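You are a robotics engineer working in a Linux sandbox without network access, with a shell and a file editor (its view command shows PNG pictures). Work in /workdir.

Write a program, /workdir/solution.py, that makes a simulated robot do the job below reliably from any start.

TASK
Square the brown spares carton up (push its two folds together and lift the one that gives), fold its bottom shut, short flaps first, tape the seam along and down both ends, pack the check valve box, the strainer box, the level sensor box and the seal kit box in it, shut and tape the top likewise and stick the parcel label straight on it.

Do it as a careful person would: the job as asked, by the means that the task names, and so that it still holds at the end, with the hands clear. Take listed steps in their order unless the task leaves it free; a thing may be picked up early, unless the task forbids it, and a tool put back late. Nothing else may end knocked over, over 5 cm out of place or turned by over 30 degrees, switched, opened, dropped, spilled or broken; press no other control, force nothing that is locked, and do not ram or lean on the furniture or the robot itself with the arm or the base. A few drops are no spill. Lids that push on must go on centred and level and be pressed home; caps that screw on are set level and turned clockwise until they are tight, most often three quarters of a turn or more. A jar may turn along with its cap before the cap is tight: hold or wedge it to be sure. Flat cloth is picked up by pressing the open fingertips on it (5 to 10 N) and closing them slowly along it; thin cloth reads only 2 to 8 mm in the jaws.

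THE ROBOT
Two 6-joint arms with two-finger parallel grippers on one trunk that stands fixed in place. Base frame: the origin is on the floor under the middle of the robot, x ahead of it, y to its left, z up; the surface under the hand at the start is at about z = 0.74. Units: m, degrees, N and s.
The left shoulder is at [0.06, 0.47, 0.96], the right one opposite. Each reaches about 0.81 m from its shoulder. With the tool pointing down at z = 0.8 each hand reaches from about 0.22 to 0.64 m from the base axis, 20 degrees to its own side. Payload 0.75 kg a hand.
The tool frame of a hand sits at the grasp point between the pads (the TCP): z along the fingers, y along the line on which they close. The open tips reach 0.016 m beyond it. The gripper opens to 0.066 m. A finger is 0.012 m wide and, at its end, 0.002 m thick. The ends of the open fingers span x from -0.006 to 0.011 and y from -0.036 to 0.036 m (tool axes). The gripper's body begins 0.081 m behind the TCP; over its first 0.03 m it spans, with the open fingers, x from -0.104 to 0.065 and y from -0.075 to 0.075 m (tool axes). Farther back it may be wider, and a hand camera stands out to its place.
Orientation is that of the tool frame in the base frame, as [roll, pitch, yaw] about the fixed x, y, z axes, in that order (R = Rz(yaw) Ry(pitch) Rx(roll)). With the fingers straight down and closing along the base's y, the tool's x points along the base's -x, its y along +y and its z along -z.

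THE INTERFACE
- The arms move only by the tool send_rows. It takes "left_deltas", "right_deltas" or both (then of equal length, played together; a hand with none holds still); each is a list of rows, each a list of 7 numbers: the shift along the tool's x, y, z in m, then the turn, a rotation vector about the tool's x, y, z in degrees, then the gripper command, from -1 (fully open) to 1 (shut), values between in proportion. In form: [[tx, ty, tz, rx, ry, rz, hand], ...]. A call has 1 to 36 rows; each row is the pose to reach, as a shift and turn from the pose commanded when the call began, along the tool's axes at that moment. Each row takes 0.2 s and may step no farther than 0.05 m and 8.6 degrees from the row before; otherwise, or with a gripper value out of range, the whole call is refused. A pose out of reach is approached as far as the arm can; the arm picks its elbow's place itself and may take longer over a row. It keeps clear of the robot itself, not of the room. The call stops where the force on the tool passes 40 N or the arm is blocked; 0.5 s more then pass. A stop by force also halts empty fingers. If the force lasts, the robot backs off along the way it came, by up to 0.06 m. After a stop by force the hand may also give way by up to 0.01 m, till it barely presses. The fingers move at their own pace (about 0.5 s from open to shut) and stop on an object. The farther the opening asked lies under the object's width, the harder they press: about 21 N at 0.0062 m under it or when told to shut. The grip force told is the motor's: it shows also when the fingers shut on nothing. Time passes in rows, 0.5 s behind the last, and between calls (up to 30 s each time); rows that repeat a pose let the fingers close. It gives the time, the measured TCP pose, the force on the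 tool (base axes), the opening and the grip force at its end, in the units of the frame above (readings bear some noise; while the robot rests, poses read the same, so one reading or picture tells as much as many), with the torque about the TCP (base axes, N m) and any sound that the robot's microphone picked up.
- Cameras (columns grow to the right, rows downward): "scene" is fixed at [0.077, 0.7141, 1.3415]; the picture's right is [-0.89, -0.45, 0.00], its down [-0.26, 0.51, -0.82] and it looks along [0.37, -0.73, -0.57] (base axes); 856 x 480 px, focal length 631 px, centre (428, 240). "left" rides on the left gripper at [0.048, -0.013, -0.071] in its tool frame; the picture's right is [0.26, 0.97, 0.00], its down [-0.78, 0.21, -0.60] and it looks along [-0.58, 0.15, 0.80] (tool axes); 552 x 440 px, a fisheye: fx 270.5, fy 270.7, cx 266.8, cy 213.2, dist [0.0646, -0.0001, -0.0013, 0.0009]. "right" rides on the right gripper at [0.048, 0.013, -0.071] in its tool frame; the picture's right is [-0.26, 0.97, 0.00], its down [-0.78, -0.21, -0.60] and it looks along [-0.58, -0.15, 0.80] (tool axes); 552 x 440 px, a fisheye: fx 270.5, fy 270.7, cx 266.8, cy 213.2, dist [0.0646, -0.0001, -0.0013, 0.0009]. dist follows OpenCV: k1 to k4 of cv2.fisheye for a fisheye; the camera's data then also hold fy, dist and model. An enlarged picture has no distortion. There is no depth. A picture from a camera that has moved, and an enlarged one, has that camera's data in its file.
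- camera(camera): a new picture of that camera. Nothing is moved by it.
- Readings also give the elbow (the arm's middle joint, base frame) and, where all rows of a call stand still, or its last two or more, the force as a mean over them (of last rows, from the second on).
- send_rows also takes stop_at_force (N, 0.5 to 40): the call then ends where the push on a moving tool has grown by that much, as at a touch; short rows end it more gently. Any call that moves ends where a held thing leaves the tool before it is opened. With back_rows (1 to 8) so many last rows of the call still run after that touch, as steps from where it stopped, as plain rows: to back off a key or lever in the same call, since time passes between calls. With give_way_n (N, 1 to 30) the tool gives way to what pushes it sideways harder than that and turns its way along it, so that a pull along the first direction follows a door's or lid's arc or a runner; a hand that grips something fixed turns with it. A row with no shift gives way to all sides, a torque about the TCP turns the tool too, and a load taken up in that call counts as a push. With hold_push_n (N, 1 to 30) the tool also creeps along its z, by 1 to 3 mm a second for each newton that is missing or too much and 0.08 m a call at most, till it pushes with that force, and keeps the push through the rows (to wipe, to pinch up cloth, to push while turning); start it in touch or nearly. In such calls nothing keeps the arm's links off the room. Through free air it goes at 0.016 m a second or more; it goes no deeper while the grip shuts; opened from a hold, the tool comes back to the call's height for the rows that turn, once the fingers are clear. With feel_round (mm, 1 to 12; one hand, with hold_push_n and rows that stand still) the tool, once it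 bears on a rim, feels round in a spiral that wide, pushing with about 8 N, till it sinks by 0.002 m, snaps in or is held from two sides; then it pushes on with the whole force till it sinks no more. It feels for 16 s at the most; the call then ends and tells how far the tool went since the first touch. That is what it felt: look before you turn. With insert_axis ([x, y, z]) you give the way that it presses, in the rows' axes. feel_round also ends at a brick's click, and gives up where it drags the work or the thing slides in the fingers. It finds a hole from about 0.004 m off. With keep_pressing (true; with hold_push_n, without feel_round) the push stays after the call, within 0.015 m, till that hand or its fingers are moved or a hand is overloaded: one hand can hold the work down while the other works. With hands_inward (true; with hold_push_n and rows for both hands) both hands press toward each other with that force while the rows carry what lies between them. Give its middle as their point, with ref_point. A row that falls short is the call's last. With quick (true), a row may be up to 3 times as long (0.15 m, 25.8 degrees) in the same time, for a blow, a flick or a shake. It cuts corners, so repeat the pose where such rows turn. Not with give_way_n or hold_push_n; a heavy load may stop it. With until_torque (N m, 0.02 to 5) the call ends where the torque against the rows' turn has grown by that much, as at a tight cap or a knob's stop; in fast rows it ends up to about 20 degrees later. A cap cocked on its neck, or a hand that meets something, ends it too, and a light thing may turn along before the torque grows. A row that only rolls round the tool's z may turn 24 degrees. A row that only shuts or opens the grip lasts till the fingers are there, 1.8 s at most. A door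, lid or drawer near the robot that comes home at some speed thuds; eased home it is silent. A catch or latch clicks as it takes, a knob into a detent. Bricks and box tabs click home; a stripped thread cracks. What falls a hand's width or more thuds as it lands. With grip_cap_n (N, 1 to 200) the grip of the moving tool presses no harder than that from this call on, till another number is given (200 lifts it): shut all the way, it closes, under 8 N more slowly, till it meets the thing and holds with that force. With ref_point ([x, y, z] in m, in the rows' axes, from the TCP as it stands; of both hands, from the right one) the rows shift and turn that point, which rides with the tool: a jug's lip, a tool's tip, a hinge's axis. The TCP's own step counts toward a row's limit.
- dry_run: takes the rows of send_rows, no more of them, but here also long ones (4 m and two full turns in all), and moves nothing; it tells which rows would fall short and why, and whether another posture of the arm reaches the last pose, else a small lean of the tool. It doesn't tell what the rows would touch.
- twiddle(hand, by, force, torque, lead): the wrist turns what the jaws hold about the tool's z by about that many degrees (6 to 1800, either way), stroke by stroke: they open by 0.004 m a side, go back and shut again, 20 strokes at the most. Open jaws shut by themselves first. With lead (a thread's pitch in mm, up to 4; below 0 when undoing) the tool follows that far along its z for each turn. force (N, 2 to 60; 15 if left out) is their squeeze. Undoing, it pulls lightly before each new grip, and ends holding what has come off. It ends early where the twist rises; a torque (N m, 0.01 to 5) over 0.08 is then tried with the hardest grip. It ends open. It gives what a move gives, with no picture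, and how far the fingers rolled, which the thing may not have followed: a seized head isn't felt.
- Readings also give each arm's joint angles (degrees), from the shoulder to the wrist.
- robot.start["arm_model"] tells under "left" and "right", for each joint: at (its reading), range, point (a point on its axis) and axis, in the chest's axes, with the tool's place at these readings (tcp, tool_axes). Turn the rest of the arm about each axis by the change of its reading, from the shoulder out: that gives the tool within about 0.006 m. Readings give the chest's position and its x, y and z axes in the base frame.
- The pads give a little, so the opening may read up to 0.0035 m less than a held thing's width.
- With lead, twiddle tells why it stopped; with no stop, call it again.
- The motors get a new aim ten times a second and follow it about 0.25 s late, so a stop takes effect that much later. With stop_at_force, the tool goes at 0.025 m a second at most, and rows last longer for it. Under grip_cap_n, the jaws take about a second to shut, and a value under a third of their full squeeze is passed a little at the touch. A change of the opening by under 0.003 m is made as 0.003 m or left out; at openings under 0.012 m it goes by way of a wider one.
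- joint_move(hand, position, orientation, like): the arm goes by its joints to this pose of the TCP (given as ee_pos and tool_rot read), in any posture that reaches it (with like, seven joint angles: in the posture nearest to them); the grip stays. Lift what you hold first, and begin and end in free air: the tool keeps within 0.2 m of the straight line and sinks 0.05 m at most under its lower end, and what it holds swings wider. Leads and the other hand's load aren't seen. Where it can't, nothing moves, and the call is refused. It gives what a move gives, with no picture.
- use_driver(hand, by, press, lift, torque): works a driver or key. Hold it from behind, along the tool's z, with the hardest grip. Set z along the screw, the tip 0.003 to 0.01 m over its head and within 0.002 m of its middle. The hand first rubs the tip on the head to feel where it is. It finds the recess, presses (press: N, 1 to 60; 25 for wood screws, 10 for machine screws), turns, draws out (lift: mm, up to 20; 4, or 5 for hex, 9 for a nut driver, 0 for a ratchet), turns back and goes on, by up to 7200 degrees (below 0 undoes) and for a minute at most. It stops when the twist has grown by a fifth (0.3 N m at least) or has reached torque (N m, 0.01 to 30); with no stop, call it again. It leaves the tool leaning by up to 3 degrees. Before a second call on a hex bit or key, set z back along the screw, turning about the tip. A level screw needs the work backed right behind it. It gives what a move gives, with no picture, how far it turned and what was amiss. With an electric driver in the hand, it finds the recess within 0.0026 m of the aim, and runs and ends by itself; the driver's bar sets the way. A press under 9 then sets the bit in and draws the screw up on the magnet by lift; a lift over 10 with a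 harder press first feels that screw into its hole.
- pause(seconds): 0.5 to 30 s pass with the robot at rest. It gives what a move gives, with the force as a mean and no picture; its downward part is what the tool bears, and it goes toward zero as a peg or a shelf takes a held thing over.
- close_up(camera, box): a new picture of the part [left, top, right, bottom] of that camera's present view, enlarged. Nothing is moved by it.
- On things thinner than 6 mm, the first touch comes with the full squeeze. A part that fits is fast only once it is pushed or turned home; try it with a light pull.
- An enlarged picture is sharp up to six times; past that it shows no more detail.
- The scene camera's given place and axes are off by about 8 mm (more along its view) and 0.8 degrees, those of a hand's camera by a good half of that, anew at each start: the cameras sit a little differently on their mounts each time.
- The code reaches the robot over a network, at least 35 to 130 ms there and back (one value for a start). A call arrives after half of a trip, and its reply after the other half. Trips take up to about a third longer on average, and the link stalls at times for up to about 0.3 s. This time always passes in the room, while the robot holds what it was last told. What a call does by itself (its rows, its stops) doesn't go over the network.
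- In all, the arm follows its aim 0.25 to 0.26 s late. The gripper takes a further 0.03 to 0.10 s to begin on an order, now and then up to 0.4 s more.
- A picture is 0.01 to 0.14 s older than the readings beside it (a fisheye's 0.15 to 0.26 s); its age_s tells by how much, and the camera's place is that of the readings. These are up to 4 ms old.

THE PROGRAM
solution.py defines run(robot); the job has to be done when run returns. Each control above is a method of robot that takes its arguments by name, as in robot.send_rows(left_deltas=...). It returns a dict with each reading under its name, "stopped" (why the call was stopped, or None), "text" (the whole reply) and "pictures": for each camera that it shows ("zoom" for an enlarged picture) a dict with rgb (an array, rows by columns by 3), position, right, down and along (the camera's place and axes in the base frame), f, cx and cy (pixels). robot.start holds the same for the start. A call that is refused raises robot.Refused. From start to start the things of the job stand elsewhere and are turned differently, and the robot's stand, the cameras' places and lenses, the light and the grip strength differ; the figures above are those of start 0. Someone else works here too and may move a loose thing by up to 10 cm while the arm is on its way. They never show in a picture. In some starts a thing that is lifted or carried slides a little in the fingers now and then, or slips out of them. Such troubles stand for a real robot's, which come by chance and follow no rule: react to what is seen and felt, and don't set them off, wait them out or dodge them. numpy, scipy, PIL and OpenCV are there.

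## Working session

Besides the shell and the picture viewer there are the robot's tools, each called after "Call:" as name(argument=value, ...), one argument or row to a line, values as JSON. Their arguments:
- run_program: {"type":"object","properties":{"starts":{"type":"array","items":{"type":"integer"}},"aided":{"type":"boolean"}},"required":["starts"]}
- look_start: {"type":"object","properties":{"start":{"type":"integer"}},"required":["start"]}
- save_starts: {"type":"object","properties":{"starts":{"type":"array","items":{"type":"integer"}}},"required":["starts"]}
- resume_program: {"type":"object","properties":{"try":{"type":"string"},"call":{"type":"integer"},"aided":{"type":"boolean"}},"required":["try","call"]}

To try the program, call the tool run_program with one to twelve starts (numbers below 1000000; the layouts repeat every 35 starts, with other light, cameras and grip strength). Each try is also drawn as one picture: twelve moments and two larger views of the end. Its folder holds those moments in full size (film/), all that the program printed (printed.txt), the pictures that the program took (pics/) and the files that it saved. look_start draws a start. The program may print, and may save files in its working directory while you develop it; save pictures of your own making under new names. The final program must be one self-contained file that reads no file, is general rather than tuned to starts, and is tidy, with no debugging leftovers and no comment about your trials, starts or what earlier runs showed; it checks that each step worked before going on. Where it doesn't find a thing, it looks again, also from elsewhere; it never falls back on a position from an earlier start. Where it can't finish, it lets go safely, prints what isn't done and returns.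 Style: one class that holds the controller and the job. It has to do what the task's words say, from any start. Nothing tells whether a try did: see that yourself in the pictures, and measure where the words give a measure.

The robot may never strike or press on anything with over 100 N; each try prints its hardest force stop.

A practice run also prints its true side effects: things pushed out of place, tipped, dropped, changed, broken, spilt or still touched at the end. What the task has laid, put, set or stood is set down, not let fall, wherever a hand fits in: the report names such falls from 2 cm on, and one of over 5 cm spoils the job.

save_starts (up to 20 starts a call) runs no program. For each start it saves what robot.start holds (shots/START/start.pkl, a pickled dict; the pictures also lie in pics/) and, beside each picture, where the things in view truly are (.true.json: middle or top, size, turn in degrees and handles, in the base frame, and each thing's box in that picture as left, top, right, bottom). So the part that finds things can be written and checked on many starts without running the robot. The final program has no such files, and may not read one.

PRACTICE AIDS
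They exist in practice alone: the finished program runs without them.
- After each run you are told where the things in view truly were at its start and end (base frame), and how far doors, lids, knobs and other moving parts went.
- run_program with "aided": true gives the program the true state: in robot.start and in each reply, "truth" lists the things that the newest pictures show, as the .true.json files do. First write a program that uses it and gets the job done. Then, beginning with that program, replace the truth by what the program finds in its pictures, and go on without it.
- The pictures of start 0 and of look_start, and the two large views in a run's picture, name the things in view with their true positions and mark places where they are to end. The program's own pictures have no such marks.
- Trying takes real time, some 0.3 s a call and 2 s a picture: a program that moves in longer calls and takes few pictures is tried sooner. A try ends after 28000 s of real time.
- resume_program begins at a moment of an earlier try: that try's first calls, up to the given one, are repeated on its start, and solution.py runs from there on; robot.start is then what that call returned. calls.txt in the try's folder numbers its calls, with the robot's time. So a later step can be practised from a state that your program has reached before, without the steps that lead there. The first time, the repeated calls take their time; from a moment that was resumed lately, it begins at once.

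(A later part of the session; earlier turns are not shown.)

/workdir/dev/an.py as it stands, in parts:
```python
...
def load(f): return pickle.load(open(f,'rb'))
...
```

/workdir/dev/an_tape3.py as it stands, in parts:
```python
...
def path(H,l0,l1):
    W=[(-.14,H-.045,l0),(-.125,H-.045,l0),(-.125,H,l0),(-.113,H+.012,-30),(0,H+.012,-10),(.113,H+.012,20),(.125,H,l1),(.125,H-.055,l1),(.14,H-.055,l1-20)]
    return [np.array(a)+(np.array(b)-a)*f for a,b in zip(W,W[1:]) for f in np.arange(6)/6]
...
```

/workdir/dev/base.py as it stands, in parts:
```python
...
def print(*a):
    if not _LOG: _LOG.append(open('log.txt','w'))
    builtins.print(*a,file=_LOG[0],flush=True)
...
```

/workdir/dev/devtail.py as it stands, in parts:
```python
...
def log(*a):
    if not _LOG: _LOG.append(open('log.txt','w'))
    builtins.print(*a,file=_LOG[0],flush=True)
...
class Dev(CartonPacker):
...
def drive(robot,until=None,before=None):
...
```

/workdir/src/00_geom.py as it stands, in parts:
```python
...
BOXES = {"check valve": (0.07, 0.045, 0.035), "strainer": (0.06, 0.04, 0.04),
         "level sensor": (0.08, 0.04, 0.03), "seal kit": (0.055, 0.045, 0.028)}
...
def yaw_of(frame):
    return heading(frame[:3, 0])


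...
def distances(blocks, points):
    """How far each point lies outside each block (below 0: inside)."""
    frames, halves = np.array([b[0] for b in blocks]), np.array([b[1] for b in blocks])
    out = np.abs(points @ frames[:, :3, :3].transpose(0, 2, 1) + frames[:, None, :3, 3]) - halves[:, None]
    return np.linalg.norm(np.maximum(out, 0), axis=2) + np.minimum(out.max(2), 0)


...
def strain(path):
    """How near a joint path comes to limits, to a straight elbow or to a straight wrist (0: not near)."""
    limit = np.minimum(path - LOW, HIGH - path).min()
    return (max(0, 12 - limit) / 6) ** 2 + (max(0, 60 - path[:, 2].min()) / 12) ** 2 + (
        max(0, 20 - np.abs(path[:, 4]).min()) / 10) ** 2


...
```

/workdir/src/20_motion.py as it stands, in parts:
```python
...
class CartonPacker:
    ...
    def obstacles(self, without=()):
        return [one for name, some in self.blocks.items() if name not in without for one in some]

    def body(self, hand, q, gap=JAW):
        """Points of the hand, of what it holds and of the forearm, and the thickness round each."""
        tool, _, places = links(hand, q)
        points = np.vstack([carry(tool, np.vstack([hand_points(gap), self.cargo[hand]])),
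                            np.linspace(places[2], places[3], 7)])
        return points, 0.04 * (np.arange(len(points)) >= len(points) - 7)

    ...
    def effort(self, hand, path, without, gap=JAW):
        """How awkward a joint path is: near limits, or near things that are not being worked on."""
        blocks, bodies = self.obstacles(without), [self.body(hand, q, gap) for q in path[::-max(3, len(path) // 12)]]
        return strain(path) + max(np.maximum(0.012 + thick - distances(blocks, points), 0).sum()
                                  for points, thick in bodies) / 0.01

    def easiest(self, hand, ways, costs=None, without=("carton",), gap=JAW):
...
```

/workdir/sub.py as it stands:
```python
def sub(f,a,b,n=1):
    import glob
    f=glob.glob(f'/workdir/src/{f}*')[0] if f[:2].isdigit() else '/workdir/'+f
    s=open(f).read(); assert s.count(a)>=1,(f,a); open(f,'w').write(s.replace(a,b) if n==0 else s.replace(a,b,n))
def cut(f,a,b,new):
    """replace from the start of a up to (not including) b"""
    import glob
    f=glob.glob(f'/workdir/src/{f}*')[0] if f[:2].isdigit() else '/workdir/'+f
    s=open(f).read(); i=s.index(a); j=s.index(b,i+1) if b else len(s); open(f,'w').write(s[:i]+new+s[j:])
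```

```bash
cd /workdir && cat src/50_carton.py src/70_job.py; cat dev/z1.py dev/z6.py; cat mockall
```

```text
    # ---- squaring and turning the carton

    def slide_flat(self):
        """Slides the flat carton to its place under two fingertips, or under one where the left hand cannot help."""
        goal, spots = self.flat_place, {"left": 0.085, "right": -0.17}

        def finger(hand, z, share=0.0, tilt=30, swing=0):
            axes = leaning(tilt, OWN_END[hand] + SIDE[hand] * swing)
            return blend(self.carton, goal, share) @ tool_at((spots[hand], 0.03 * (len(spots) - 1), z), axes, (0, 0, TIP))

        sliding = [(0.009, share) for share in np.linspace(0, 1, 5)]
        stations = [(0.1,), *sliding, (0.07, 1)]
        styles = [{"tilt": tilt, "swing": swing} for tilt in (25, 40, 52) for swing in (0, 35, -30)]
        ways = [[finger("left", *station, **style) @ roll for station in stations] for style in styles for roll in ROLLS]
        if self.easiest("left", ways, gap=0)[0] > 6 and np.linalg.norm((self.carton - goal)[:2, 3]) > 0.04:
            spots, middle = {"right": -0.075}, (-0.075, 0, 0)
            goal = shifted(self.carton, carry(goal, middle) - carry(self.carton, middle))
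        finger = self.line_up("carton", finger, stations, dict.fromkeys(spots, 0), styles)
        self.both(finger, [(0.025,)], spots)
        self.settle(*spots)
        self.both(finger, sliding[:1], spots, step=0.003, pushes=dict.fromkeys(spots, -UP * 4))
        self.both(finger, sliding[1:], spots, step=0.007, twist=2)
        self.both(finger, [(0.02, 1), (0.07, 1)], spots, step=0.01, pushes=dict.fromkeys(spots, np.zeros(3)))
        self.note("carton", goal)

    def square_up(self):
        """Pushes the folds together, lifts the right one and bends the tube past square so that it stays open."""
        table = dict.fromkeys(SIDE, 0.0)

        def left(x, z):
            return self.carton @ chisel("left", x, table["left"] + z)

        def arc(angle, reach, tilt=41, rise=0.0):
            x, z = -LONG / 2 - reach * cos(angle), 0.0035 + reach * sin(angle)
            return self.carton @ chisel("right", x, table["right"] + z + rise, tilt)

        def over(angles, sink=0.007):
            """The other finger alone presses on top, so that the first stays out of the gap at the fold."""
            places = [(JAW - LONG / 2 - WIDE * cos(angle), 0, table["right"] + WIDE * sin(angle) - sink) for angle in angles]
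            return [self.carton @ tool_at(place, chisel("right", 0, 0, -12)[:3, :3], (0, JAW / 2, TIP)) for place in places]

        def tips():
            return [carry(inv(self.carton) @ self.where(hand), CHISEL[hand]) for hand in SIDE]

        def span():
            return np.linalg.norm(np.subtract(*tips()))

        def approach():
            self.approach("left", [left(0.135, 0.12), left(0.107, 0), left(0.27, 0.15)], gap=0)
            self.approach("right", [arc(first, 0.175, rise=0.11), *(arc(angle, WIDE) for angle in np.linspace(first, 90, 4)),
                                    *over((90, 140))], gap=JAW)

        first = 2 if self.is_flat() else min(90, self.forms["carton"][1] - 4)
        self.close_in("carton", SIDE, approach)
        if first < 10 and apart(self.carton, self.flat_place) > 0.05:
            raise Trouble("the carton is not where there is room to square it")
        self.glide(left(0.13, 0.02), arc(first, 0.172, rise=0.012))
        self.settle(*SIDE)
        if first < 10:
            self.glide(left(0.13, -0.004), arc(0, 0.172, rise=-0.0075), step=0.003, rest=2, pushes=dict.fromkeys(SIDE, -UP * 2))
            table = {hand: tip[2] for hand, tip in zip(SIDE, tips())}
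            self.glide(left(0.13, 0.02), arc(first, 0.172, rise=0.012), step=0.006, pushes=dict.fromkeys(SIDE, np.zeros(3)))
            self.settle(*(hand for hand in SIDE if self.adrift[hand]))
        wanted = rise = (0, 0.002, -0.0015, 0.001, 0.003)[self.tries % 5]
        for _ in range(3):
            self.glide(left(0.122, 0.001), arc(first, 0.164, rise=rise), step=0.005, pushes={"left": -UP})
            self.glide(left(0.106, 0.001), arc(first, 0.14, rise=rise), step=0.004)
            miss = carry(inv(self.carton) @ arc(first, 0.147, rise=wanted), CHISEL["right"])[2] - tips()[1][2]
            if abs(miss) < 0.001 or first > 10:
                break
            rise += 0.8 * miss
        shut = span()
        self.glide(right=[arc(angle, 0.135 + angle / 6000, rise=rise) for angle in np.arange(first, max(first, 34) + 1, 2)])
        if first < 10 and span() > shut - 0.009:
            self.glide(right=[arc(20, 0.148), arc(first, 0.148), arc(first, 0.17)], step=0.006)
            raise Trouble("the carton's folds did not give")
        self.glide(right=[arc(angle, 0.143 if angle < 61 else 0.146) for angle in np.linspace(max(first, 36), 90, 14)])
        self.glide(right=arc(90, 0.147, 5))
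        self.glide(right=over([90]), step=0.003, twist=2)
        self.expect_carton(self.carton, lying("bottom"), [lying("bottom", 55), lying("bottom", 25), (flat_shape,)])
        self.glide(left=[left(0.135, 0.004), left(0.16, 0.1), left(0.27, 0.15)], step=0.015, pushes={"left": np.zeros(3)})
        self.glide(right=over(range(90, 141, 5)), step=0.01, rest=2)
        self.call("pause", seconds=8)
        self.glide(right=over(range(135, 89, -5)), step=0.01)
        self.back_off("right", UP * 0.045)

    def check_hold(self):
        if np.linalg.norm(np.subtract(*(carry(self.where(hand), (0, 0, TIP)) for hand in SIDE))) < LONG - 0.012:
            raise Trouble("the carton slipped from between the hands")

    def lay_down(self):
        """Squeezes the end walls between both hands, and rolls the carton till its open end faces the robot."""
        self.flaps("bottom")
        goal, (across, height) = self.bench @ pose((0, -0.035, 0)), AXLE
        level, lift = WIDE / 2 + across + 0.002, np.hypot(height, WIDE / 2 + across) + 0.02

        def tip(hand, out, z, share=0.0, toward=0):
            axis = blend(self.carton @ pose((0, across, 0)), goal, share)
            return shifted(axis, UP * z) @ spindle(hand, out, 90 * share, toward)

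        def squeeze(frame, force):
            return {hand: -SIDE[hand] * force * frame[:3, 0] for hand in SIDE}

        held = END - 0.002
        turning = [(held, lift, share) for share in np.linspace(0, 1, 7)]
        stations = [(0.15, height + 0.03), (0.14, height), *turning, (held, level, 1), (0.15, level, 1)]
        tip = self.line_up("carton", tip, stations, {"left": 0, "right": JAW}, [{"toward": way} for way in (0, -20, 20)])
        self.mishaps["carton"] = [lying("top")]
        self.both(tip, stations[1:2])
        self.settle(*SIDE)
        self.both(tip, [(END + 0.004, height)], step=0.005)
        self.both(tip, [(held, height)], step=0.001, pushes=squeeze(self.carton, 6))
        self.both(tip, turning[:1], step=0.008)
        self.check_hold()
        self.both(tip, turning[1:], step=0.01, twist=5, pushes=squeeze(goal, 6))
        self.check_hold()
        self.both(tip, [(held, level, 1)], step=0.008)
        self.both(tip, [(END + 0.004, level, 1)], step=0.001, pushes=squeeze(goal, 0))
        self.expect_carton(goal, lying("top"), [self.forms["carton"]])
        self.both(tip, stations[-1:], step=0.008)

    def stand_up(self, side):
        """Pinches the upper flap of the lying carton, swings that end up and sets the carton down on the bench."""
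        along, out, first = 0.025, HALF_TUBE - 0.018, 25

        def pinch(hand, roll=first, rise=None, back=0.0, tilt=35):
            _, shear, foot = self.forms["carton"]
            start = self.carton @ pose((along - WIDE * cos(shear), out, 0))
            share, height = 0, WIDE * sin(shear) + 0.016
            if rise is not None:
                share, height = min(roll / 90, 1) ** 1.5, (foot + out) * sin(roll) + WIDE * abs(cos(roll)) + rise
            spot = blend(start, self.bench @ pose((along, -WIDE / 2, 0)), share)
            return spot @ tool_at(UP * height, rx(roll - 90) @ leaning(tilt, 0, "over"), (0, 0, back))

        if self.forms["carton"][0] is not tube_shape:
            raise Trouble("the carton does not lie on its side")
        if self.tries > 1:
            self.fetch_carton()
        swing = [(roll, 0.03) for roll in np.linspace(first, 90, 8)]
        stations = [(first, None, 0.09), (), *swing, (90, 0), (90, 0, 0.08)]
        pinch = self.line_up("carton", pinch, stations, {"left": JAW}, [{"tilt": tilt} for tilt in (35, 42, 25)])
        self.glide(left=pinch("left", first, None, 0.045))
        self.settle("left")
        self.glide(left=pinch("left"), step=0.008)
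        self.jaws(left=0)
        self.mishaps["carton"] = [standing(side)]
        self.glide(left=[pinch("left", *station) for station in swing], step=0.01, twist=4)
        self.glide(left=pinch("left", 90, 0.003), step=0.004, rest=2)
        self.jaws(left=0.03)
        away = pinch("left", 90, 0, 0.08)
        self.expect_carton(self.bench, standing(side), [self.forms["carton"]])
        self.glide(left=away, step=0.012)

    def fetch_carton(self):
        """Drags the carton back to its place by a flap, if it has strayed."""
        goal = self.bench if self.side_up() else self.flat_place

        def pinch(hand, back, way=0.0, flap=1, tilt=30):
            if self.side_up():
                _, shut, _, *angles = self.forms["carton"]
                edge = pose((0, flap * 0.073, shut - 0.0025), rx(flap * angles[flap < 0])) @ pose(UP * (FLAP - 0.018))
            else:
                shear = self.forms["carton"][1]
                edge = pose((-WIDE * cos(shear), HALF_TUBE - 0.018, WIDE * sin(shear) + 0.016), rx(-65))
            grip = tool_at((SIDE[hand] * 0.03, 0, 0), leaning(tilt, OWN_END[hand], "over"), (0, 0, back))
            return blend(self.carton, goal, way) @ edge @ grip

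        for _ in range(3):
            flaps = [s for s, angle in zip((1, -1), self.forms["carton"][3:] or [0]) if angle < 30]
            if not flaps or apart(self.carton, goal) < (0.03 if self.tries else 0.06):
                return
            hand = min(SIDE, key=lambda hand: np.linalg.norm(self.carton[:3, 3] - SHOULDER[hand]))
            moving = [(0, way) for way in np.linspace(0, 1, 5)]
            styles = [{"flap": flap, "tilt": tilt} for tilt in (30, 45, 10) for flap in flaps]
            grip = self.line_up("carton", pinch, [(0.08,), *moving, (0.07, 1)], {hand: JAW}, styles)
            self.both(grip, [(0.04,)], [hand])
            self.settle(hand)
            self.both(grip, [(0,)], [hand], step=0.008)
            self.jaws(**{hand: 0})
            self.both(grip, moving, [hand], step=0.008, twist=2.5)
            self.settle(hand, within=0.003)
            self.jaws(**{hand: 0.04})
            self.both(grip, [(0.07, 1)], [hand], step=0.012)
            self.note("carton", goal)
            self.inspect("carton", *SIDE)

    # ---- flaps

    def splay_long_flaps(self):
        """Bends both long top flaps outward, to make room for a hand."""
        self.fetch_carton()
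        hinge = SHUT["top"] - 0.0025

        def finger(hand, angle, off=0.004, out=0.056):
            s = SIDE[hand]
            place = (0, s * (0.073 + out * sin(angle) - off * cos(angle)), hinge + out * cos(angle) + off * sin(angle))
            return self.carton @ tool_at(place, leaning(36, OWN_END[hand], "under"), (0, 0, TIP))

        bend = [(angle,) for angle in range(0, 76, 5)]
        finger = self.line_up("carton", finger, [(0, 0.02, 0.13), *bend[::3]], dict.fromkeys(SIDE, 0))
        self.both(finger, [(0, 0.02)], step=0.012)
        self.settle(*SIDE)
        self.both(finger, bend[:4], step=0.005, pushes=dict.fromkeys(SIDE, -UP * 3))
        self.both(finger, bend[4:], step=0.008)
        self.call("pause", seconds=10)
        self.both(finger, [*bend[:3:-2], (15, 0.015, 0.07), (5, 0.02, 0.13)], pushes=dict.fromkeys(SIDE, np.zeros(3)))
        self.expect_carton(self.carton, standing("top", -42, -42), [standing("top", *pair) for pair in ((-10, -55), (-55, -10))])

    def fold_short_flaps(self, side):
        """Bends both short flaps far in, so that they stay about level when let go."""
        self.fetch_carton()
        hinge = SHUT[side] - 0.006

        def straddle(hand, angle, off=0.002):
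            axes = leaning(np.interp(angle, (0, 60, 100, 150), (50, 45, 33, 20)), OWN_END[hand])
            out = np.interp(angle, (20, 60), (0.06, 0.045))
            x, z = LONG / 2 - out * sin(angle) + off * cos(angle), hinge + out * cos(angle) + off * sin(angle)
            return self.carton @ tool_at((SIDE[hand] * x, 0, z), axes, (0, 0.034 * np.sign(axes[2, 1]), TIP))

        bend = [(angle,) for angle in range(2, 147, 4)]
        straddle = self.line_up("carton", straddle, [(0, 0.05), *bend[::4]], dict.fromkeys(SIDE, JAW))
        self.both(straddle, [(0, 0.015)])
        self.settle(*SIDE)
        self.both(straddle, bend[:18])
        self.both(straddle, bend[18:], pushes={hand: -2 * UP + 1.5 * s * self.carton[:3, 0] for hand, s in SIDE.items()})
        self.settle(*SIDE)
        self.call("pause", seconds=28)
        self.trim = {hand: np.zeros(6) for hand in SIDE}
        self.both(straddle, [*bend[:12:-3], (40, 0.035)], pushes=dict.fromkeys(SIDE, np.zeros(3)))
        form = self.forms["carton"]
        self.expect_carton(self.carton, (*form[:5], 86), [(*form[:5], 45), form])

    def fold_long_flaps(self, side, goal):
        """Pinches and folds both long flaps, takes the carton to the goal and leaves the left hand holding them down."""
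        self.fetch_carton()
        shut = SHUT[side]

        def pinch(hand, share, back=0.0, way=0.0, rise=0.0, tilt=60):
            first = self.forms["carton"][3 + (hand == "right")]
            return blend(self.carton, goal, way) @ flap_grip(hand, shut + rise, first + (74 - first) * share, back, tilt)

        folding = [(share, 0, 0, -0.003) for share in np.linspace(0, 1, 16)]
        moving = [(1, 0, way, 0) for way in np.linspace(0, 1, 5)]
        styles = [{"tilt": tilt} for tilt in (60, 52, 68, 44, 76)]
        pinch = self.line_up("carton", pinch, [(0, 0.08), *folding[::3], *moving], dict.fromkeys(SIDE, 0.05), styles)
        self.settle(*SIDE)
        self.both(pinch, [(0,)], step=0.01)
        self.settle(*SIDE)
        self.jaws(0, 0)
        for first, last in ((0, 7), (7, 10), (10, 12), (12, 16)):
            self.both(pinch, folding[first:last], twist=5)
            if self.lag(*SIDE) > 0.018:
                slack = np.interp(-5, (np.mean(self.forms["carton"][3:5]), 74), (0, 1))
                self.both(pinch, [(share,) for share in np.linspace(folding[last - 1][0], slack, 6)], twist=5)
                self.jaws(0.04, 0.04)
                self.both(pinch, [(slack, 0.08)], step=0.012)
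                self.expect_carton(self.carton, standing(side, -5, -5, 80))
                raise Trouble("the long flaps jam on the short ones")
        self.both(pinch, moving, step=0.008, twist=3)
        self.settle(*SIDE, within=0.003)
        self.note("carton", goal)
        self.blocks["carton"] = [block(goal, (-END, -0.08, 0), (END, 0.08, shut + 0.055))]
        self.mishaps["carton"] = [standing(side, 50, 50, 88)]
        self.call("pause", seconds=10)
        eased = np.interp(42, (self.forms["carton"][3], 74), (0, 1))
        with suppress(Trouble):
            self.glide(left=[pinch("left", share, 0, 1) for share in np.linspace(0.97, eased, 6)], twist=5)
        self.jaws(left=0.025)
        self.glide(left=pinch("left", eased, 0.06, 1), step=0.015)
        self.straddle_seam(side)
        self.jaws(right=0.012)
        self.glide(right=[pinch("right", 0.95, 0.05, 1), pinch("right", 0.95, 0.09, 1, 0.04)], step=0.012)
        self.press_seam(side)

    def clamp(self, side, y, z):
        return self.carton @ tool_at((0.07, y, SHUT[side] + z), leaning(45, 0, "under"), (0.006, 0, TIP))

    def straddle_seam(self, side):
        """Sets one fingertip of the left hand on each long flap."""
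        clamp = partial(self.clamp, side)
        self.approach("left", [clamp(0.012, 0.085), clamp(0, 0)], gap=JAW)
        self.glide(left=clamp(0.012, 0.055))
        self.settle("left")
        self.glide(left=[clamp(0.012, 0.038), clamp(0.005, 0.027), clamp(0, 0.017)], step=0.006, rest=2,
                   gaps={"left": [JAW, JAW, 0.055]}, pushes={"left": -UP * 6})

    def press_seam(self, side):
        self.glide(left=self.clamp(side, 0, 0), step=0.004, rest=2, gaps={"left": [0.055, 0.046]}, pushes={"left": -UP * 17})
        self.expect_carton(self.carton, standing(side, 90, 90, 90), [standing(side, 50, 50, 88)])


    # ---- the job

    def side_up(self):
        shape, *values = self.forms["carton"]
        return min(SHUT, key=lambda side: abs(SHUT[side] - values[0])) if shape is standing_shape else None

    def flaps(self, side):
        """How far the near, the far and the short flaps of a side were last seen to be folded in."""
        if self.side_up() != side:
            raise Trouble(f"the carton does not stand with its {side} up")
        return self.forms["carton"][3:]

    def is_flat(self):
        shape, *values = self.forms["carton"]
        return shape is flat_shape or shape is tube_shape and values[0] < 14

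    def open_tube(self):
        if self.is_flat():
            self.note("carton", self.carton, (flat_shape,))
            self.plan_places()
            self.clear_boxes()
            for _ in range(2):
                if apart(self.carton, self.flat_place) > 0.01:
                    self.slide_flat()
        self.square_up()

    def is_square(self):
        self.inspect("carton", *SIDE)
        return self.forms["carton"][0] is tube_shape and 82 - 2 * self.tries < self.forms["carton"][1] < 104

    def stand_tube_up(self):
        if self.tries and not self.is_square():
            self.open_tube()
            if not self.is_square():
                raise Trouble("the carton does not stay square")
        self.stand_up("bottom")

    def stands(self, side):
        self.inspect("carton", *SIDE)
        return self.side_up() == side

    def shorts_are_in(self, side):
        self.inspect("carton", *SIDE)
        return self.flaps(side)[2] > 76

    def shut_and_tape(self, side):
        longs = self.flaps(side)[:2]
        if self.tries:
            self.retrieve_gun()
        if self.tries and max(longs) < 30:
            self.fold_short_flaps(side)
        if min(longs) < 80:
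            self.fold_long_flaps(side, self.tape_places[side])
        else:
            self.straddle_seam(side)
            self.press_seam(side)
        self.inspect("carton", "right")
        if min(self.flaps(side)[:2]) < 80:
            raise Trouble("the long flaps are not held down")
        self.take_gun()
        self.tape_seam(side)
        self.put_gun()

    def is_wide_open(self):
        self.inspect("carton", *SIDE)
        return max(self.flaps("top")[:2]) < -28

    def pack_boxes(self):
        self.fetch_carton()
        self.park("right")
        for name in BOXES:
            if name in self.things:
                self.pack(name)

    def is_packed(self):
        """Looks for the boxes in the carton, and on the table for any that may not be there."""
        views = self.inspect("carton", *SIDE)
        doubtful = [name for name in BOXES if name in self.things or not self.in_carton(name, views)]
        around = self.overview(SIDE) if doubtful else []
        for name in doubtful:
            if not self.recognise(name, around, anywhere=True) and self.in_carton(name, views):
                self.things.pop(name, None)
                self.blocks.pop(name, None)
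        return not self.things.keys() & BOXES

    def steps(self):
        """What each step is for, how it is done and how it is checked."""

        def closing(side):
            return [(f"fold the {side}'s short flaps", partial(self.fold_short_flaps, side), partial(self.shorts_are_in, side)),
                    (f"shut and tape the {side}", partial(self.shut_and_tape, side), partial(self.is_taped, side))]

        return [("find the things", self.survey, lambda: "unknown" not in self.blocks),
                ("square the carton up", self.open_tube, self.is_square),
                ("stand it bottom up", self.stand_tube_up, partial(self.stands, "bottom")),
                *closing("bottom"),
                ("put the tape gun aside", self.retrieve_gun, self.gun_is_back),
                ("lay the carton on its side", self.lay_down, partial(self.stands, None)),
                ("stand it upright", partial(self.stand_up, "top"), partial(self.stands, "top")),
                ("open it wide", self.splay_long_flaps, self.is_wide_open),
                ("pack the boxes", self.pack_boxes, self.is_packed),
                *closing("top"),
                ("stick the label on", self.stick_label, self.is_labelled),
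                ("put the tape gun back", self.retrieve_gun, self.gun_is_back)]

    def let_go(self):
        """After a trouble: takes the hands clear, and sets down what they still hold."""
        for hand in ("right", "left"):
            name = self.holding[hand]
            if name in MODELS and self.opening(hand) < 0.008:
                self.note(name, on_table(*place_of(self.where(hand) @ inv(self.held[hand])), MODELS[name][1]))
                self.unload(hand)
                self.may_have_toppled(name)
            with suppress(Trouble, self.robot.Refused):
                if not self.holding[hand] and self.gap[hand] < 0.01:
                    self.jaws(**{hand: min(JAW, self.opening(hand) + 0.012)})
                self.withdraw(hand)
        for hand, put in (("right", self.put_gun), ("left", self.put_box)):
            with suppress(Trouble, self.robot.Refused):
                if self.holding[hand] in MODELS:
                    put()

    def attempt(self, step, check):
        """Does a step till it is seen to have worked, and tells whether it did."""
        for self.tries in range(TRIES):
            for action in (step, check):
                try:
                    if action() and action is check:
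                        return True
                except (Trouble, self.robot.Refused) as trouble:
                    print(f"Trouble: {trouble}.")
                    self.let_go()
        return False

    def work(self):
        steps = self.steps()
        while steps and self.attempt(*steps[0][1:]):
            del steps[0]
        if steps:
            self.let_go()
        for hand in SIDE:
            with suppress(Trouble, self.robot.Refused):
                self.park(hand)
        print("Not done: " + ", ".join(step[0] for step in steps) + "." if steps else "All steps are done.")
def run(robot): drive(robot)
SPY.append(lambda tag: tag[:8]=='square_u' and int(tag[8:])>52 or tag=='stand_up23')
def run(robot): drive(robot,'shortsb')
#!/bin/bash
# ./mockall "0 2 4" "8 11"
cd /workdir; export OMP_NUM_THREADS=1; ./mk dev/z1.py
timeout 550 python3 dev/mock.py $1 > tmp/o1.txt & M=1 timeout 550 python3 dev/mock.py $2 > tmp/o2.txt; wait
cat tmp/o1.txt tmp/o2.txt | cut -c1-220; cat tmp/mock/log.txt tmp/mock1/log.txt | tr '\n' ' ' | sed 's/START/\n/g; s/  */ /g' | cut -c1-500
```

```bash
cd /workdir && cat dev/mock.py | head -150; cat dev/devtail.py; ./mockall "33" "18" | cut -c1-300
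```

```text
# offline kinematic stand-in: python3 dev/mock.py START...   (runs solution.py in tmp/mock)
import sys,os,pickle,glob,json,runpy,signal,numpy as np,traceback
os.environ['MOCKRUN']='1'
from scipy.spatial.transform import Rotation
os.chdir('/workdir'); S=runpy.run_path('solution.py'); g=S['run'].__globals__; forward,inverse,pose,turn,inv=[g[k] for k in 'forward inverse pose turn inv'.split()]
class Refused(Exception): pass
class Mock:
    Refused=Refused
    def __init__(s,k):
        st=pickle.load(open(f'/workdir/shots/{k}/start.pkl','rb')); s.pics={c:st[c] for c in('scene','left','right')} if 'scene' in st else st['pictures']
        tr={}
        for f in glob.glob(f'/workdir/shots/{k}/**/*.true.json',recursive=True):
            d=json.load(open(f)); d=d if isinstance(d,list) else d['things']
            for t in d: tr[t['name']]=t
        tr.setdefault('blue tape gun',dict(name='blue tape gun',centre={22:[.611,-.48,.769],14:[.493,-.593,.769]}.get(k,[.52,-.5,.769]),yaw={22:28}.get(k,12),tilt=0))
        G=json.load(open('/workdir/tmp/guns.json')) if os.path.exists('/workdir/tmp/guns.json') else {}
        for n,t in G.get(str(k),{}).items():
            if n=='edge': s.edge=t
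            else: tr[n]=t
        tr.setdefault('carton leaflet',dict(name='carton leaflet',centre=[.8,-.18,.87],yaw=-90)); s.edge=getattr(s,'edge',.22)
        s.truth=list(tr.values()); s.r={k:v for k,v in st.items() if k not in s.pics}; s.t=0; s.rows=0
        s.q={h:np.delete(np.array(st[h+'_joint angles'],float),2) for h in('left','right')}; s.cmd={h:forward(h,s.q[h]) for h in s.q}; s.o={h:.066 for h in s.q}
        if g.get('STATE'):
            import zlib,base64; d=pickle.loads(zlib.decompress(base64.b64decode(g['STATE']))); s.cmd=dict(d['command']); s.truth=d.get('truth') or s.truth
            s.q={h:np.delete(np.array(d['reading'][h+'_joint angles'],float),2) for h in s.q}
        s.start=s.rep(pictures=s.pics,truth=s.truth)
    def rep(s,**kw):
        r=dict(s.r); r.update(stopped=None,time_s=s.t,text='')
        for h,q in s.q.items():
            T=forward(h,q); r[h+'_ee_pos']=T[:3,3].tolist(); r[h+'_tool_rot']=Rotation.from_matrix(T[:3,:3]).as_euler('xyz',degrees=True).tolist(); r[h+'_joint angles']=np.insert(q,2,0).tolist(); r[h+'_opening']=s.o[h]
        r.update(kw); return r
    def send_rows(s,left_deltas=None,right_deltas=None,**kw):
        for h,rows in(('left',left_deltas),('right',right_deltas)):
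            if not rows: continue
            assert 1<=len(rows)<=36; base=prev=s.cmd[h]
            for r in rows:
                T=base@pose(r[:3],turn(r[3:6])); d=inv(prev)@T
                if np.linalg.norm(d[:3,3])>.05 or np.linalg.norm(g['turn_of'](d))>8.6: raise Refused(f'row too long {h}')
                q=inverse(h,T,s.q[h],0)
                if q is None: print('  mock: unreachable',h,T[:3,3].round(3))
                else: s.q[h]=q
                prev=T; s.o[h]=(1-r[6])*.033
                if r[6]>.99: s.o[h]=max(s.o[h],s.want(h))
            s.cmd[h]=prev; n=len(rows)
        s.t+=.2*n+.6; return s.rep(heard='rip') if sys._getframe(6).f_code.co_name=='bite' else s.rep()
    def want(s,h):
        f=sys._getframe(1)
        while f:
            if f.f_code.co_name=='take_box': return g['BOXES'][f.f_locals['name']][1]-.002
            if f.f_code.co_name in('pack','put_box'): return .04
            if f.f_code.co_name=='shut_on_handle': return .017
            f=f.f_back
        return 0
    def joint_move(s,hand,position,orientation,like=None):
        T=pose(position,Rotation.from_euler('xyz',orientation,degrees=True).as_matrix()); s.q[hand]=inverse(hand,T,np.delete(np.array(like),2),0); s.cmd[hand]=T; s.t+=1; return s.rep()
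    def camera(s,camera): return s.rep(pictures={camera:s.pics[camera]},truth=s.truth)
    def close_up(s,camera,box): return s.rep(pictures={'zoom':s.pics[camera]},truth=s.truth)
    def pause(s,seconds): s.t+=seconds; return s.rep()
D='tmp/mock'+os.environ.get('M',''); os.makedirs(D,exist_ok=True); os.chdir(D)
for k in map(int,sys.argv[1:]):
    m=Mock(k); g['log']('START',k)
    try: S['run'](m); print(k,'ok t=%.0f'%m.t,flush=True)
    except Exception: print(k,'FAILED',repr(sys.exc_info()[1]),[f'{f.name}{f.lineno}' for f in traceback.extract_tb(sys.exc_info()[2])][3:],flush=True)


# ======== development only
import time,signal,pickle,builtins,base64,zlib,traceback,sys,os
np.set_printoptions(precision=4, suppress=True, linewidth=200)
_T0=time.time(); _LOG=[]; MOCK=bool(os.environ.get('MOCKRUN'))
def log(*a):
    if not _LOG: _LOG.append(open('log.txt','w'))
    builtins.print(*a,file=_LOG[0],flush=True)
def keep(name,obj): pickle.dump(obj,open(name+'.pkl','wb'))
TN={'carton':('brown spares carton',180),'label':('parcel label',-90),'gun':('blue tape gun',0),'leaflet':('carton leaflet',90),**{n:(n+' box',0) for n in BOXES}}
SPY=[]
def mm(v): return ','.join(f'{1000*x:.0f}' for x in v)
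def angles(T):
    g=lambda n:(f"{T['brown spares carton '+n]['now']:.0f}" if 'brown spares carton '+n in T else '.')
    return f"w{g('left wall') if g('left wall')!='.' else g('right wall')} "+' '.join(e[0].upper()+'/'.join(g(f'{s} {e} flap') for s in('front','back','left','right')) for e in('bottom','top'))
def true_frame(c,name,T):
    t=T.get(TN[name][0])
    if not t or name not in c.things: return None
    F=c.things[name]
    if name=='carton' and c.forms[name][0] is standing_shape:
        yaw=yaw_of(F)+wrap(t['yaw']-yaw_of(F),180); b=T.get('brown spares carton back wall'); y=rz(yaw)[:,1]
        m=(np.array(t['centre'])+b['centre'])/2 if b else np.array(t['centre'])-y*.075*np.sign((np.array(t['centre'])-F[:3,3])@y)
        return on_table(*m[:2],yaw)
    return on_table(*t['centre'][:2],t['yaw']+TN[name][1],MODELS[name][1])@pose((-.0965*(name=='leaflet'),0,0))
class Dev(CartonPacker):
    n=0; seen={}; limit=5000; T={}; scores=[]; short=0
    def call(s,name,**kw):
        if time.time()-_T0>s.limit: raise SystemExit('watchdog')
        signal.alarm(400)
        r=super().call(name,**kw); s.n+=1
        if name in('send_rows','joint_move'): s.T={}
        if name in('camera','close_up'): s.T={**s.T,**{t['name']:t for t in r.get('truth') or []}}
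        for k in r:
            if 'out of reach' in k: log(' SHORT',s.n,s.at(),k[:5],str(r[k])[:90])
        if r.get('stopped'): log(' STOP',s.n,s.at(),r['stopped'][:110])
        if r.get('heard'):
            w=str(r['heard']).replace(',',' ').split(); log(' ~',s.n,s.at(),' '.join(f'{w.count(x)}{x}' for x in dict.fromkeys(w)))
        return r
    def at(s):
        f=sys._getframe(1)
        while f.f_back and f.f_code.co_name in('call','send','follow','glide','both','roll','back_off','travel','approach','settle','jaws','anchor','bite','dab','<lambda>','close_in','line_up','follow'): f=f.f_back
        return f'{f.f_code.co_name[:8]}{f.f_lineno-f.f_code.co_firstlineno}'
    def look(s,hand):
        v=super().look(hand); v['n']=s.n; v['T']=s.T; return v
    def judge(s,*a):
        r=super().judge(*a); s.scores.append(r); return r
    def follow(s,paths,*a,**k):
        if MOCK:
            for h,p in paths.items():
                x=strain(np.array(p)); B=[s.body(h,q,s.gap[h]) for q in p[::-3]]; tag=s.at().rstrip("0123456789")
                if x>5 and tag not in('overview','varied_v'): s.seen[f'{h[0]} strain {tag}']=max(round(x),s.seen.get(f'{h[0]} strain {tag}',0))
                for n,b in s.blocks.items():
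                    r=min((distances(b,P)-t).min() for P,t in B)
                    if r<.002 and n not in('table','carton') and not(tag[:4] in('take','drag','put_') and n in(*BOXES,'gun')) and not(tag[:5] in('stick','peel_') and n=='label') and not(tag[:4] in('shut','swiv') and n=='gun'):
                        w=f'{h[0]} {n[:5]} {tag}'; s.seen[w]=min(round(1000*r),s.seen.get(w,9))
        return super().follow(paths,*a,**k)
    def bare(s):
        d={k:v for k,v in s.__dict__.items() if k not in('robot','reading','scores')}
        d['forms']=(s.forms['carton'][0].__name__,*s.forms['carton'][1:]); d['mishaps']=[(f[0].__name__,*f[1:]) for f in s.mishaps['carton']]
        return {**d,'reading':{k:v for k,v in s.reading.items() if k not in('pictures','truth','text')}}
    def recognise(s,name,views,anywhere=False,least=None):
        s.scores=[]; old=s.things.get(name); T={}
        for v in views: T.update(v['T'])
        if not MOCK: keep(f'r{s.n:04d}{name[:4]}',(s.bare(),name,[{k:x for k,x in v.items() if k not in('tints','shown')} for v in views]))
        if MOCK:
            if old is None:
                s.things[name]=pose(); s.note(name,true_frame(s,name,T))
            return True
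        ok=super().recognise(name,views,anywhere,least); F=true_frame(s,name,T); o=''
        if ok and old is not None: e=inv(old)@s.things[name]; o+=f' mv {mm(e[:2,3])},{yaw_of(e):.0f}'
        if ok and F is not None: e=inv(F)@s.things[name]; o+=f' err {mm(e[:3,3])},{wrap(yaw_of(e),180):.0f}'
        if name=='carton' and s.forms[name][1:]: o+=f" form {np.round(s.forms[name][1:][-4:][:1+3*(s.forms[name][0] is standing_shape)]).astype(int).tolist()} {angles(T)}"
        log(f" [{s.n}] {name[:5]} {sys._getframe(1).f_code.co_name[:3]} {'/'.join(f'{100*r[0]:.0f}' for r in s.scores)}{'' if ok else ' NO'}{o}")
        return ok
    def glide(s,*a,**k):
        super().glide(*a,**k)
        if SPY and not MOCK:
            tag=s.at()
            if SPY[0](tag): s.spy(tag)
    def spy(s,tag):
        p=s.scene; X=carry(inv(camera_pose(p)),s.where('right')[:3,3]-UP*.08 if tag[:4]=='swiv' else carry(s.carton,(0,0,.1))); u=X[:2]/X[2]*p['f']+(p['cx'],p['cy']); w=int(np.clip(.3*p['f']/X[2],72,400)); h=int(w*.56)
        x=int(np.clip(u[0],w,856-w)); y=int(np.clip(u[1],h,480-h)); r=s.call('close_up',camera='scene',box=[x-w,y-h,x+w,y+h]); t=s.T.get('brown spares carton')
        log(f'  <{s.n}>',tag,' '.join(f"{h[0]}e {mm((s.where(h)-s.aimed(h))[:3,3]@s.carton[:3,:3])}" for h in SIDE),t and f"C {mm(carry(inv(s.carton),t['centre']))} y{wrap(t['yaw']-yaw_of(s.carton),180):.0f} t{t['tilt']}",angles(s.T),s.roller() if tag[:4]=='tape' else s.gunlog() if tag[:4]=='swiv' else '',f"o{1000*s.opening('left'):.0f}" if tag[:4]=='stan' else '')
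    def gunlog(s):
        t=s.T.get('blue tape gun'); return t and f"GUN {mm(t['centre'])} y{t['yaw']} t{t['tilt']} tcp {mm(s.where('right')[:3,3])} o{1000*s.opening('right'):.0f}"
    def roller(s):
        t=s.T.get('blue tape gun')
        if not t or not s.load['right'] or 'handles' not in t: return ''
        G=s.where('right')@inv(s.held['right']); a=carry(G,(-.0935,-.017,0))-G[:3,3]; b=np.array(t['handles'][0])-t['centre']
        R=Rotation.align_vectors([b],[a])[0].as_matrix()@G[:3,:3]; P=np.array(t['centre'])+R@ROLLER; F=true_frame(s,'carton',s.T) if 'brown spares carton' in s.T else s.carton
        return f"ROLL true {mm(carry(inv(F),P))} thought {mm(carry(inv(s.carton)@G,ROLLER))}"
    def plan_places(s):
        super().plan_places(); log(' places',[(*F[:2,3].round(2).tolist(),round(yaw_of(F))) for F in(s.carton,s.flat_place,s.bench)],'edge',round(.4-s.inside(vec(.4,-.2,TABLE)[None]),3))
    def check_held_gun(s):
        old=s.held['right']
        if MOCK: return
        keep(f'r{s.n+1:04d}held',(s.bare(),'held',[]))
        super().check_held_gun(); t=s.T.get('blue tape gun'); o=''
        if t and 'handles' in t: G=s.where('right')@inv(s.held['right']); o=f"err c {mm(G[:3,3]-t['centre'])} h {mm(carry(G,(-.0935,-.017,0))-t['handles'][0])}"
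        log(f' [{s.n}] held',mm(s.held['right'][:3,3]),turn_of(inv(old)@s.held['right']).round(1),'roller mv',mm(carry(inv(s.held['right']),ROLLER)-carry(inv(old),ROLLER)),o)
    def tape_seen(s,views,points):
        r=super().tape_seen(views,points); MOCK or log(f' [{s.n}] tape {r:.2f}'); return r if not MOCK else 1-(sys._getframe(1).f_code.co_name=='is_upright')
    def in_carton(s,name,views):
        if MOCK: return True
        keep(f'r{s.n:04d}in',(s.bare(),name,[{k:x for k,x in v.items() if k not in('tints','shown')} for v in views]))
        r=super().in_carton(name,views); log(f' [{s.n}] in {name[:5]} {r}'); return r
    def lag(s,*h):
        r=super().lag(*h); f=sys._getframe(1).f_code.co_name
        if f!='settle' and not MOCK: log(f' lag {f[:6]} {1000*r:.0f}')
        return r*(f=='settle' or not MOCK)
    def check_hold(s):
        if MOCK: return
        log(f' hold {1000*np.linalg.norm(np.subtract(*(carry(s.where(h),(0,0,TIP)) for h in SIDE))):.0f}'); super().check_hold()
    def is_labelled(s): return MOCK or super().is_labelled()
    def let_go(s):
        e=sys.exc_info()
        if MOCK and e[1]: raise e[1]
        if e[1]: log(' TROUBLE',s.n,str(e[1])[:70],[f'{f.name[:8]}{f.lineno}' for f in traceback.extract_tb(e[2])][1:4])
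        super().let_go()
    def mark(s,name):
        if s.seen: log(' ',name,str(s.seen).replace("'",'')); s.seen.clear()
        keep('state_'+name,s.bare()); MOCK or log('==',name,'tries',s.tries+1,'call',s.n,'t',int(s.reading['time_s']),'wall',int(time.time()-_T0))
if MOCK:
    Dev.calibrate=lambda s,views,flat=None:flat and on_table(*flat); Dev.judge=lambda *a:(1,)
    Dev.outline_table=lambda s,views:setattr(s,'tabletop',block(pose(),(s.robot.edge,-.9,0),(s.robot.edge+.74,.45,2)))
def restore(c,d):
    c.__dict__.update(d); f=lambda x:(globals()[x[0]],*x[1:])
    if 'shape' in d: d={**d,'forms':(d['shape'],*d['forms']['carton']),'mishaps':[]}; c.holding={h:None for h in SIDE}; c.held=dict(c.holding); c.tries=0; c.things={n:on_table(*place_of(F)) if n in BOXES else F for n,F in c.things.items()}
    c.gun_spot=d.get('gun_spot',d['things'].get('gun') if d['gun_home'] is not None else None)
    if d['forms'][0]=='tube_shape': d={**d,'forms':(*d['forms'],HALF_TUBE)[:3],'mishaps':[]}
    c.forms={**{n:m[:1] for n,m in MODELS.items()},'carton':f(d['forms'])}; c.mishaps={**{n:[] for n in MODELS},'carton':[f(x) for x in d['mishaps']]}
def begin(robot):
    signal.alarm(400); c=Dev.__new__(Dev)
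    if STATE:
        restore(c,pickle.loads(zlib.decompress(base64.b64decode(STATE)))); c.robot=robot; c.reading={**c.reading,**robot.start}
    else:
        c.__init__(robot); c.scene={k:v for k,v in robot.start['pictures']['scene'].items() if k!='rgb'}
    return c
NAMES='survey square stand shortsb tapeb aside lay upright splay pack shortst tapet label tidy'.split()
def drive(robot,until=None,before=None):
    c=begin(robot); steps=list(zip(NAMES,c.steps()))
    try:
        for name,(_,step,check) in steps[NAMES.index(FROM)+1 if FROM else 0:]:
            if before: before(c,name)
            if not c.attempt(step,check): raise RuntimeError('gave up')
            c.mark(name)
            if name==until: return c
        for h in SIDE: c.park(h)
    except Exception as e:
        if MOCK: raise
        log('FAILED',name,repr(e),[f'{f.name}{f.lineno}' for f in traceback.extract_tb(sys.exc_info()[2])][1:]); c.mark('failed')
    return c
33 ok t=1163
18 ok t=1125

 33 places [(0.4, -0.14, 81), (0.32, -0.08, 100), (0.36, -0.05, 100)] edge 0.22 square {l label drag_box: -13} tapet {r stand tape_sea: -4} 
 18 places [(0.33, -0.2, 90), (0.3, -0.18, 93), (0.3, -0.06, 100)] edge 0.22 square {r gun square_u: 0, l label square_u: 1} tapet {r stand tape_sea: -4} 
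```

```bash
cd /workdir && cat > tmp/e22.py <<'EOF'
from sub import *
sub('20','''        blocks, bodies = self.obstacles(without), [self.body(hand, q, gap) for q in path[::-max(3, len(path) // 12)]]
        return strain(path) + max(np.maximum(0.012 + thick - distances(blocks, points), 0).sum()
                                  for points, thick in bodies) / 0.01
''','''        blocks, bodies = self.obstacles(without), [self.body(hand, q, gap) for q in path[::-max(3, len(path) // 12)]]
        spaces = np.array([distances(blocks, points) - thick for points, thick in bodies])
        return strain(path) + np.maximum(0.012 - spaces, 0).sum((1, 2)).max() / 0.01 + max(0, -spaces.min()) / 0.001
''')
EOF
PYTHONPATH=. python3 tmp/e22.py; grep -n "def distances" -A14 src/00_geom.py; cat > dev/z7.py <<'EOF'
_o=Dev.note
def note(s,name,F,*a):
    if name in BOXES: log(' note',name[:5],F[:2,3].round(3),round(yaw_of(F)))
    return _o(s,name,F,*a)
Dev.note=note
def run(robot): drive(robot,'square')
EOF
export OMP_NUM_THREADS=1; ./mk dev/z7.py; timeout 500 python3 dev/mock.py 33; cat tmp/mock/log.txt; python3 -c "
import json;print(json.load(open('tmp/guns.json')).get('33'))"; ls shots/33/pics
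```

```text
165:def distances(blocks, points):
166-    """How far each point lies outside each block (below 0: inside)."""
167-    frames, halves = np.array([b[0] for b in blocks]), np.array([b[1] for b in blocks])
168-    out = np.abs(points @ frames[:, :3, :3].transpose(0, 2, 1) + frames[:, None, :3, 3]) - halves[:, None]
169-    return np.linalg.norm(np.maximum(out, 0), axis=2) + np.minimum(out.max(2), 0)
170-
171-
172-def outline(first, last, half, z=0.02):
173-    """Points round a rectangle that runs from first to last along x."""
174-    xs, ys = [np.linspace(a, b, 2 + int((b - a) / 0.025)) for a, b in ((first, last), (-half, half))]
175-    return np.array([(x, y, z) for x in xs for y in (-half, half)] + [(x, y, z) for x in (first, last) for y in ys])
176-
177-
178-def leaning(tilt, toward, camera="across"):
179-    """Tool axes that point down and lean back toward a heading, with the hand's camera across, under or over."""
33 ok t=265
START 33
 note check [0.283 0.07 ] -81
 note strai [0.357 0.275] -164
 note level [0.392 0.046] 81
 note seal  [ 0.564 -0.003] -124
 places [(0.4, -0.14, 81), (0.32, -0.08, 100), (0.36, -0.05, 100)] edge 0.22
 note check [0.48 0.28] -14
 note level [0.52 0.38] 179
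 note seal  [0.417 0.06 ] -124
 note seal  [0.42 0.38] -154
  square {l label drag_box: -13}
{'blue tape gun': {'name': 'blue tape gun', 'centre': [0.488, -0.552, 0.769], 'size': [0.307, 0.125, 0.058], 'yaw': -14.0, 'tilt': 0, 'foot_top_z': [0.74, 0.798], 'handles': [[0.393, -0.545, 0.769]]}, 'parcel label': {'name': 'parcel label', 'centre': [0.497, 0.119, 0.815], 'size': [0.076, 0.114, 0.0], 'yaw': -58.0, 'tilt': 0, 'foot_top_z': [0.814, 0.816]}, 'check valve box': {'name': 'check valve box', 'centre': [0.283, 0.07, 0.757], 'size': [0.07, 0.045, 0.035], 'yaw': -81.0, 'tilt': 0, 'foot_top_z': [0.74, 0.775]}, 'strainer box': {'name': 'strainer box', 'centre': [0.357, 0.275, 0.76], 'size': [0.06, 0.04, 0.04], 'yaw': -164.0, 'tilt': 0, 'foot_top_z': [0.74, 0.78]}, 'level sensor box': {'name': 'level sensor box', 'centre': [0.392, 0.046, 0.755], 'size': [0.08, 0.04, 0.03], 'yaw': 81.0, 'tilt': 0, 'foot_top_z': [0.74, 0.77]}, 'seal kit box': {'name': 'seal kit box', 'centre': [0.564, -0.003, 0.754], 'size': [0.055, 0.045, 0.028], 'yaw': -124.0, 'tilt': 0, 'foot_top_z': [0.74, 0.768]}, 'edge': 0.22}
000_left.json
000_left.png
000_left.true.json
000_right.json
000_right.png
000_right.true.json
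000_scene.json
000_scene.png
000_scene.true.json
```

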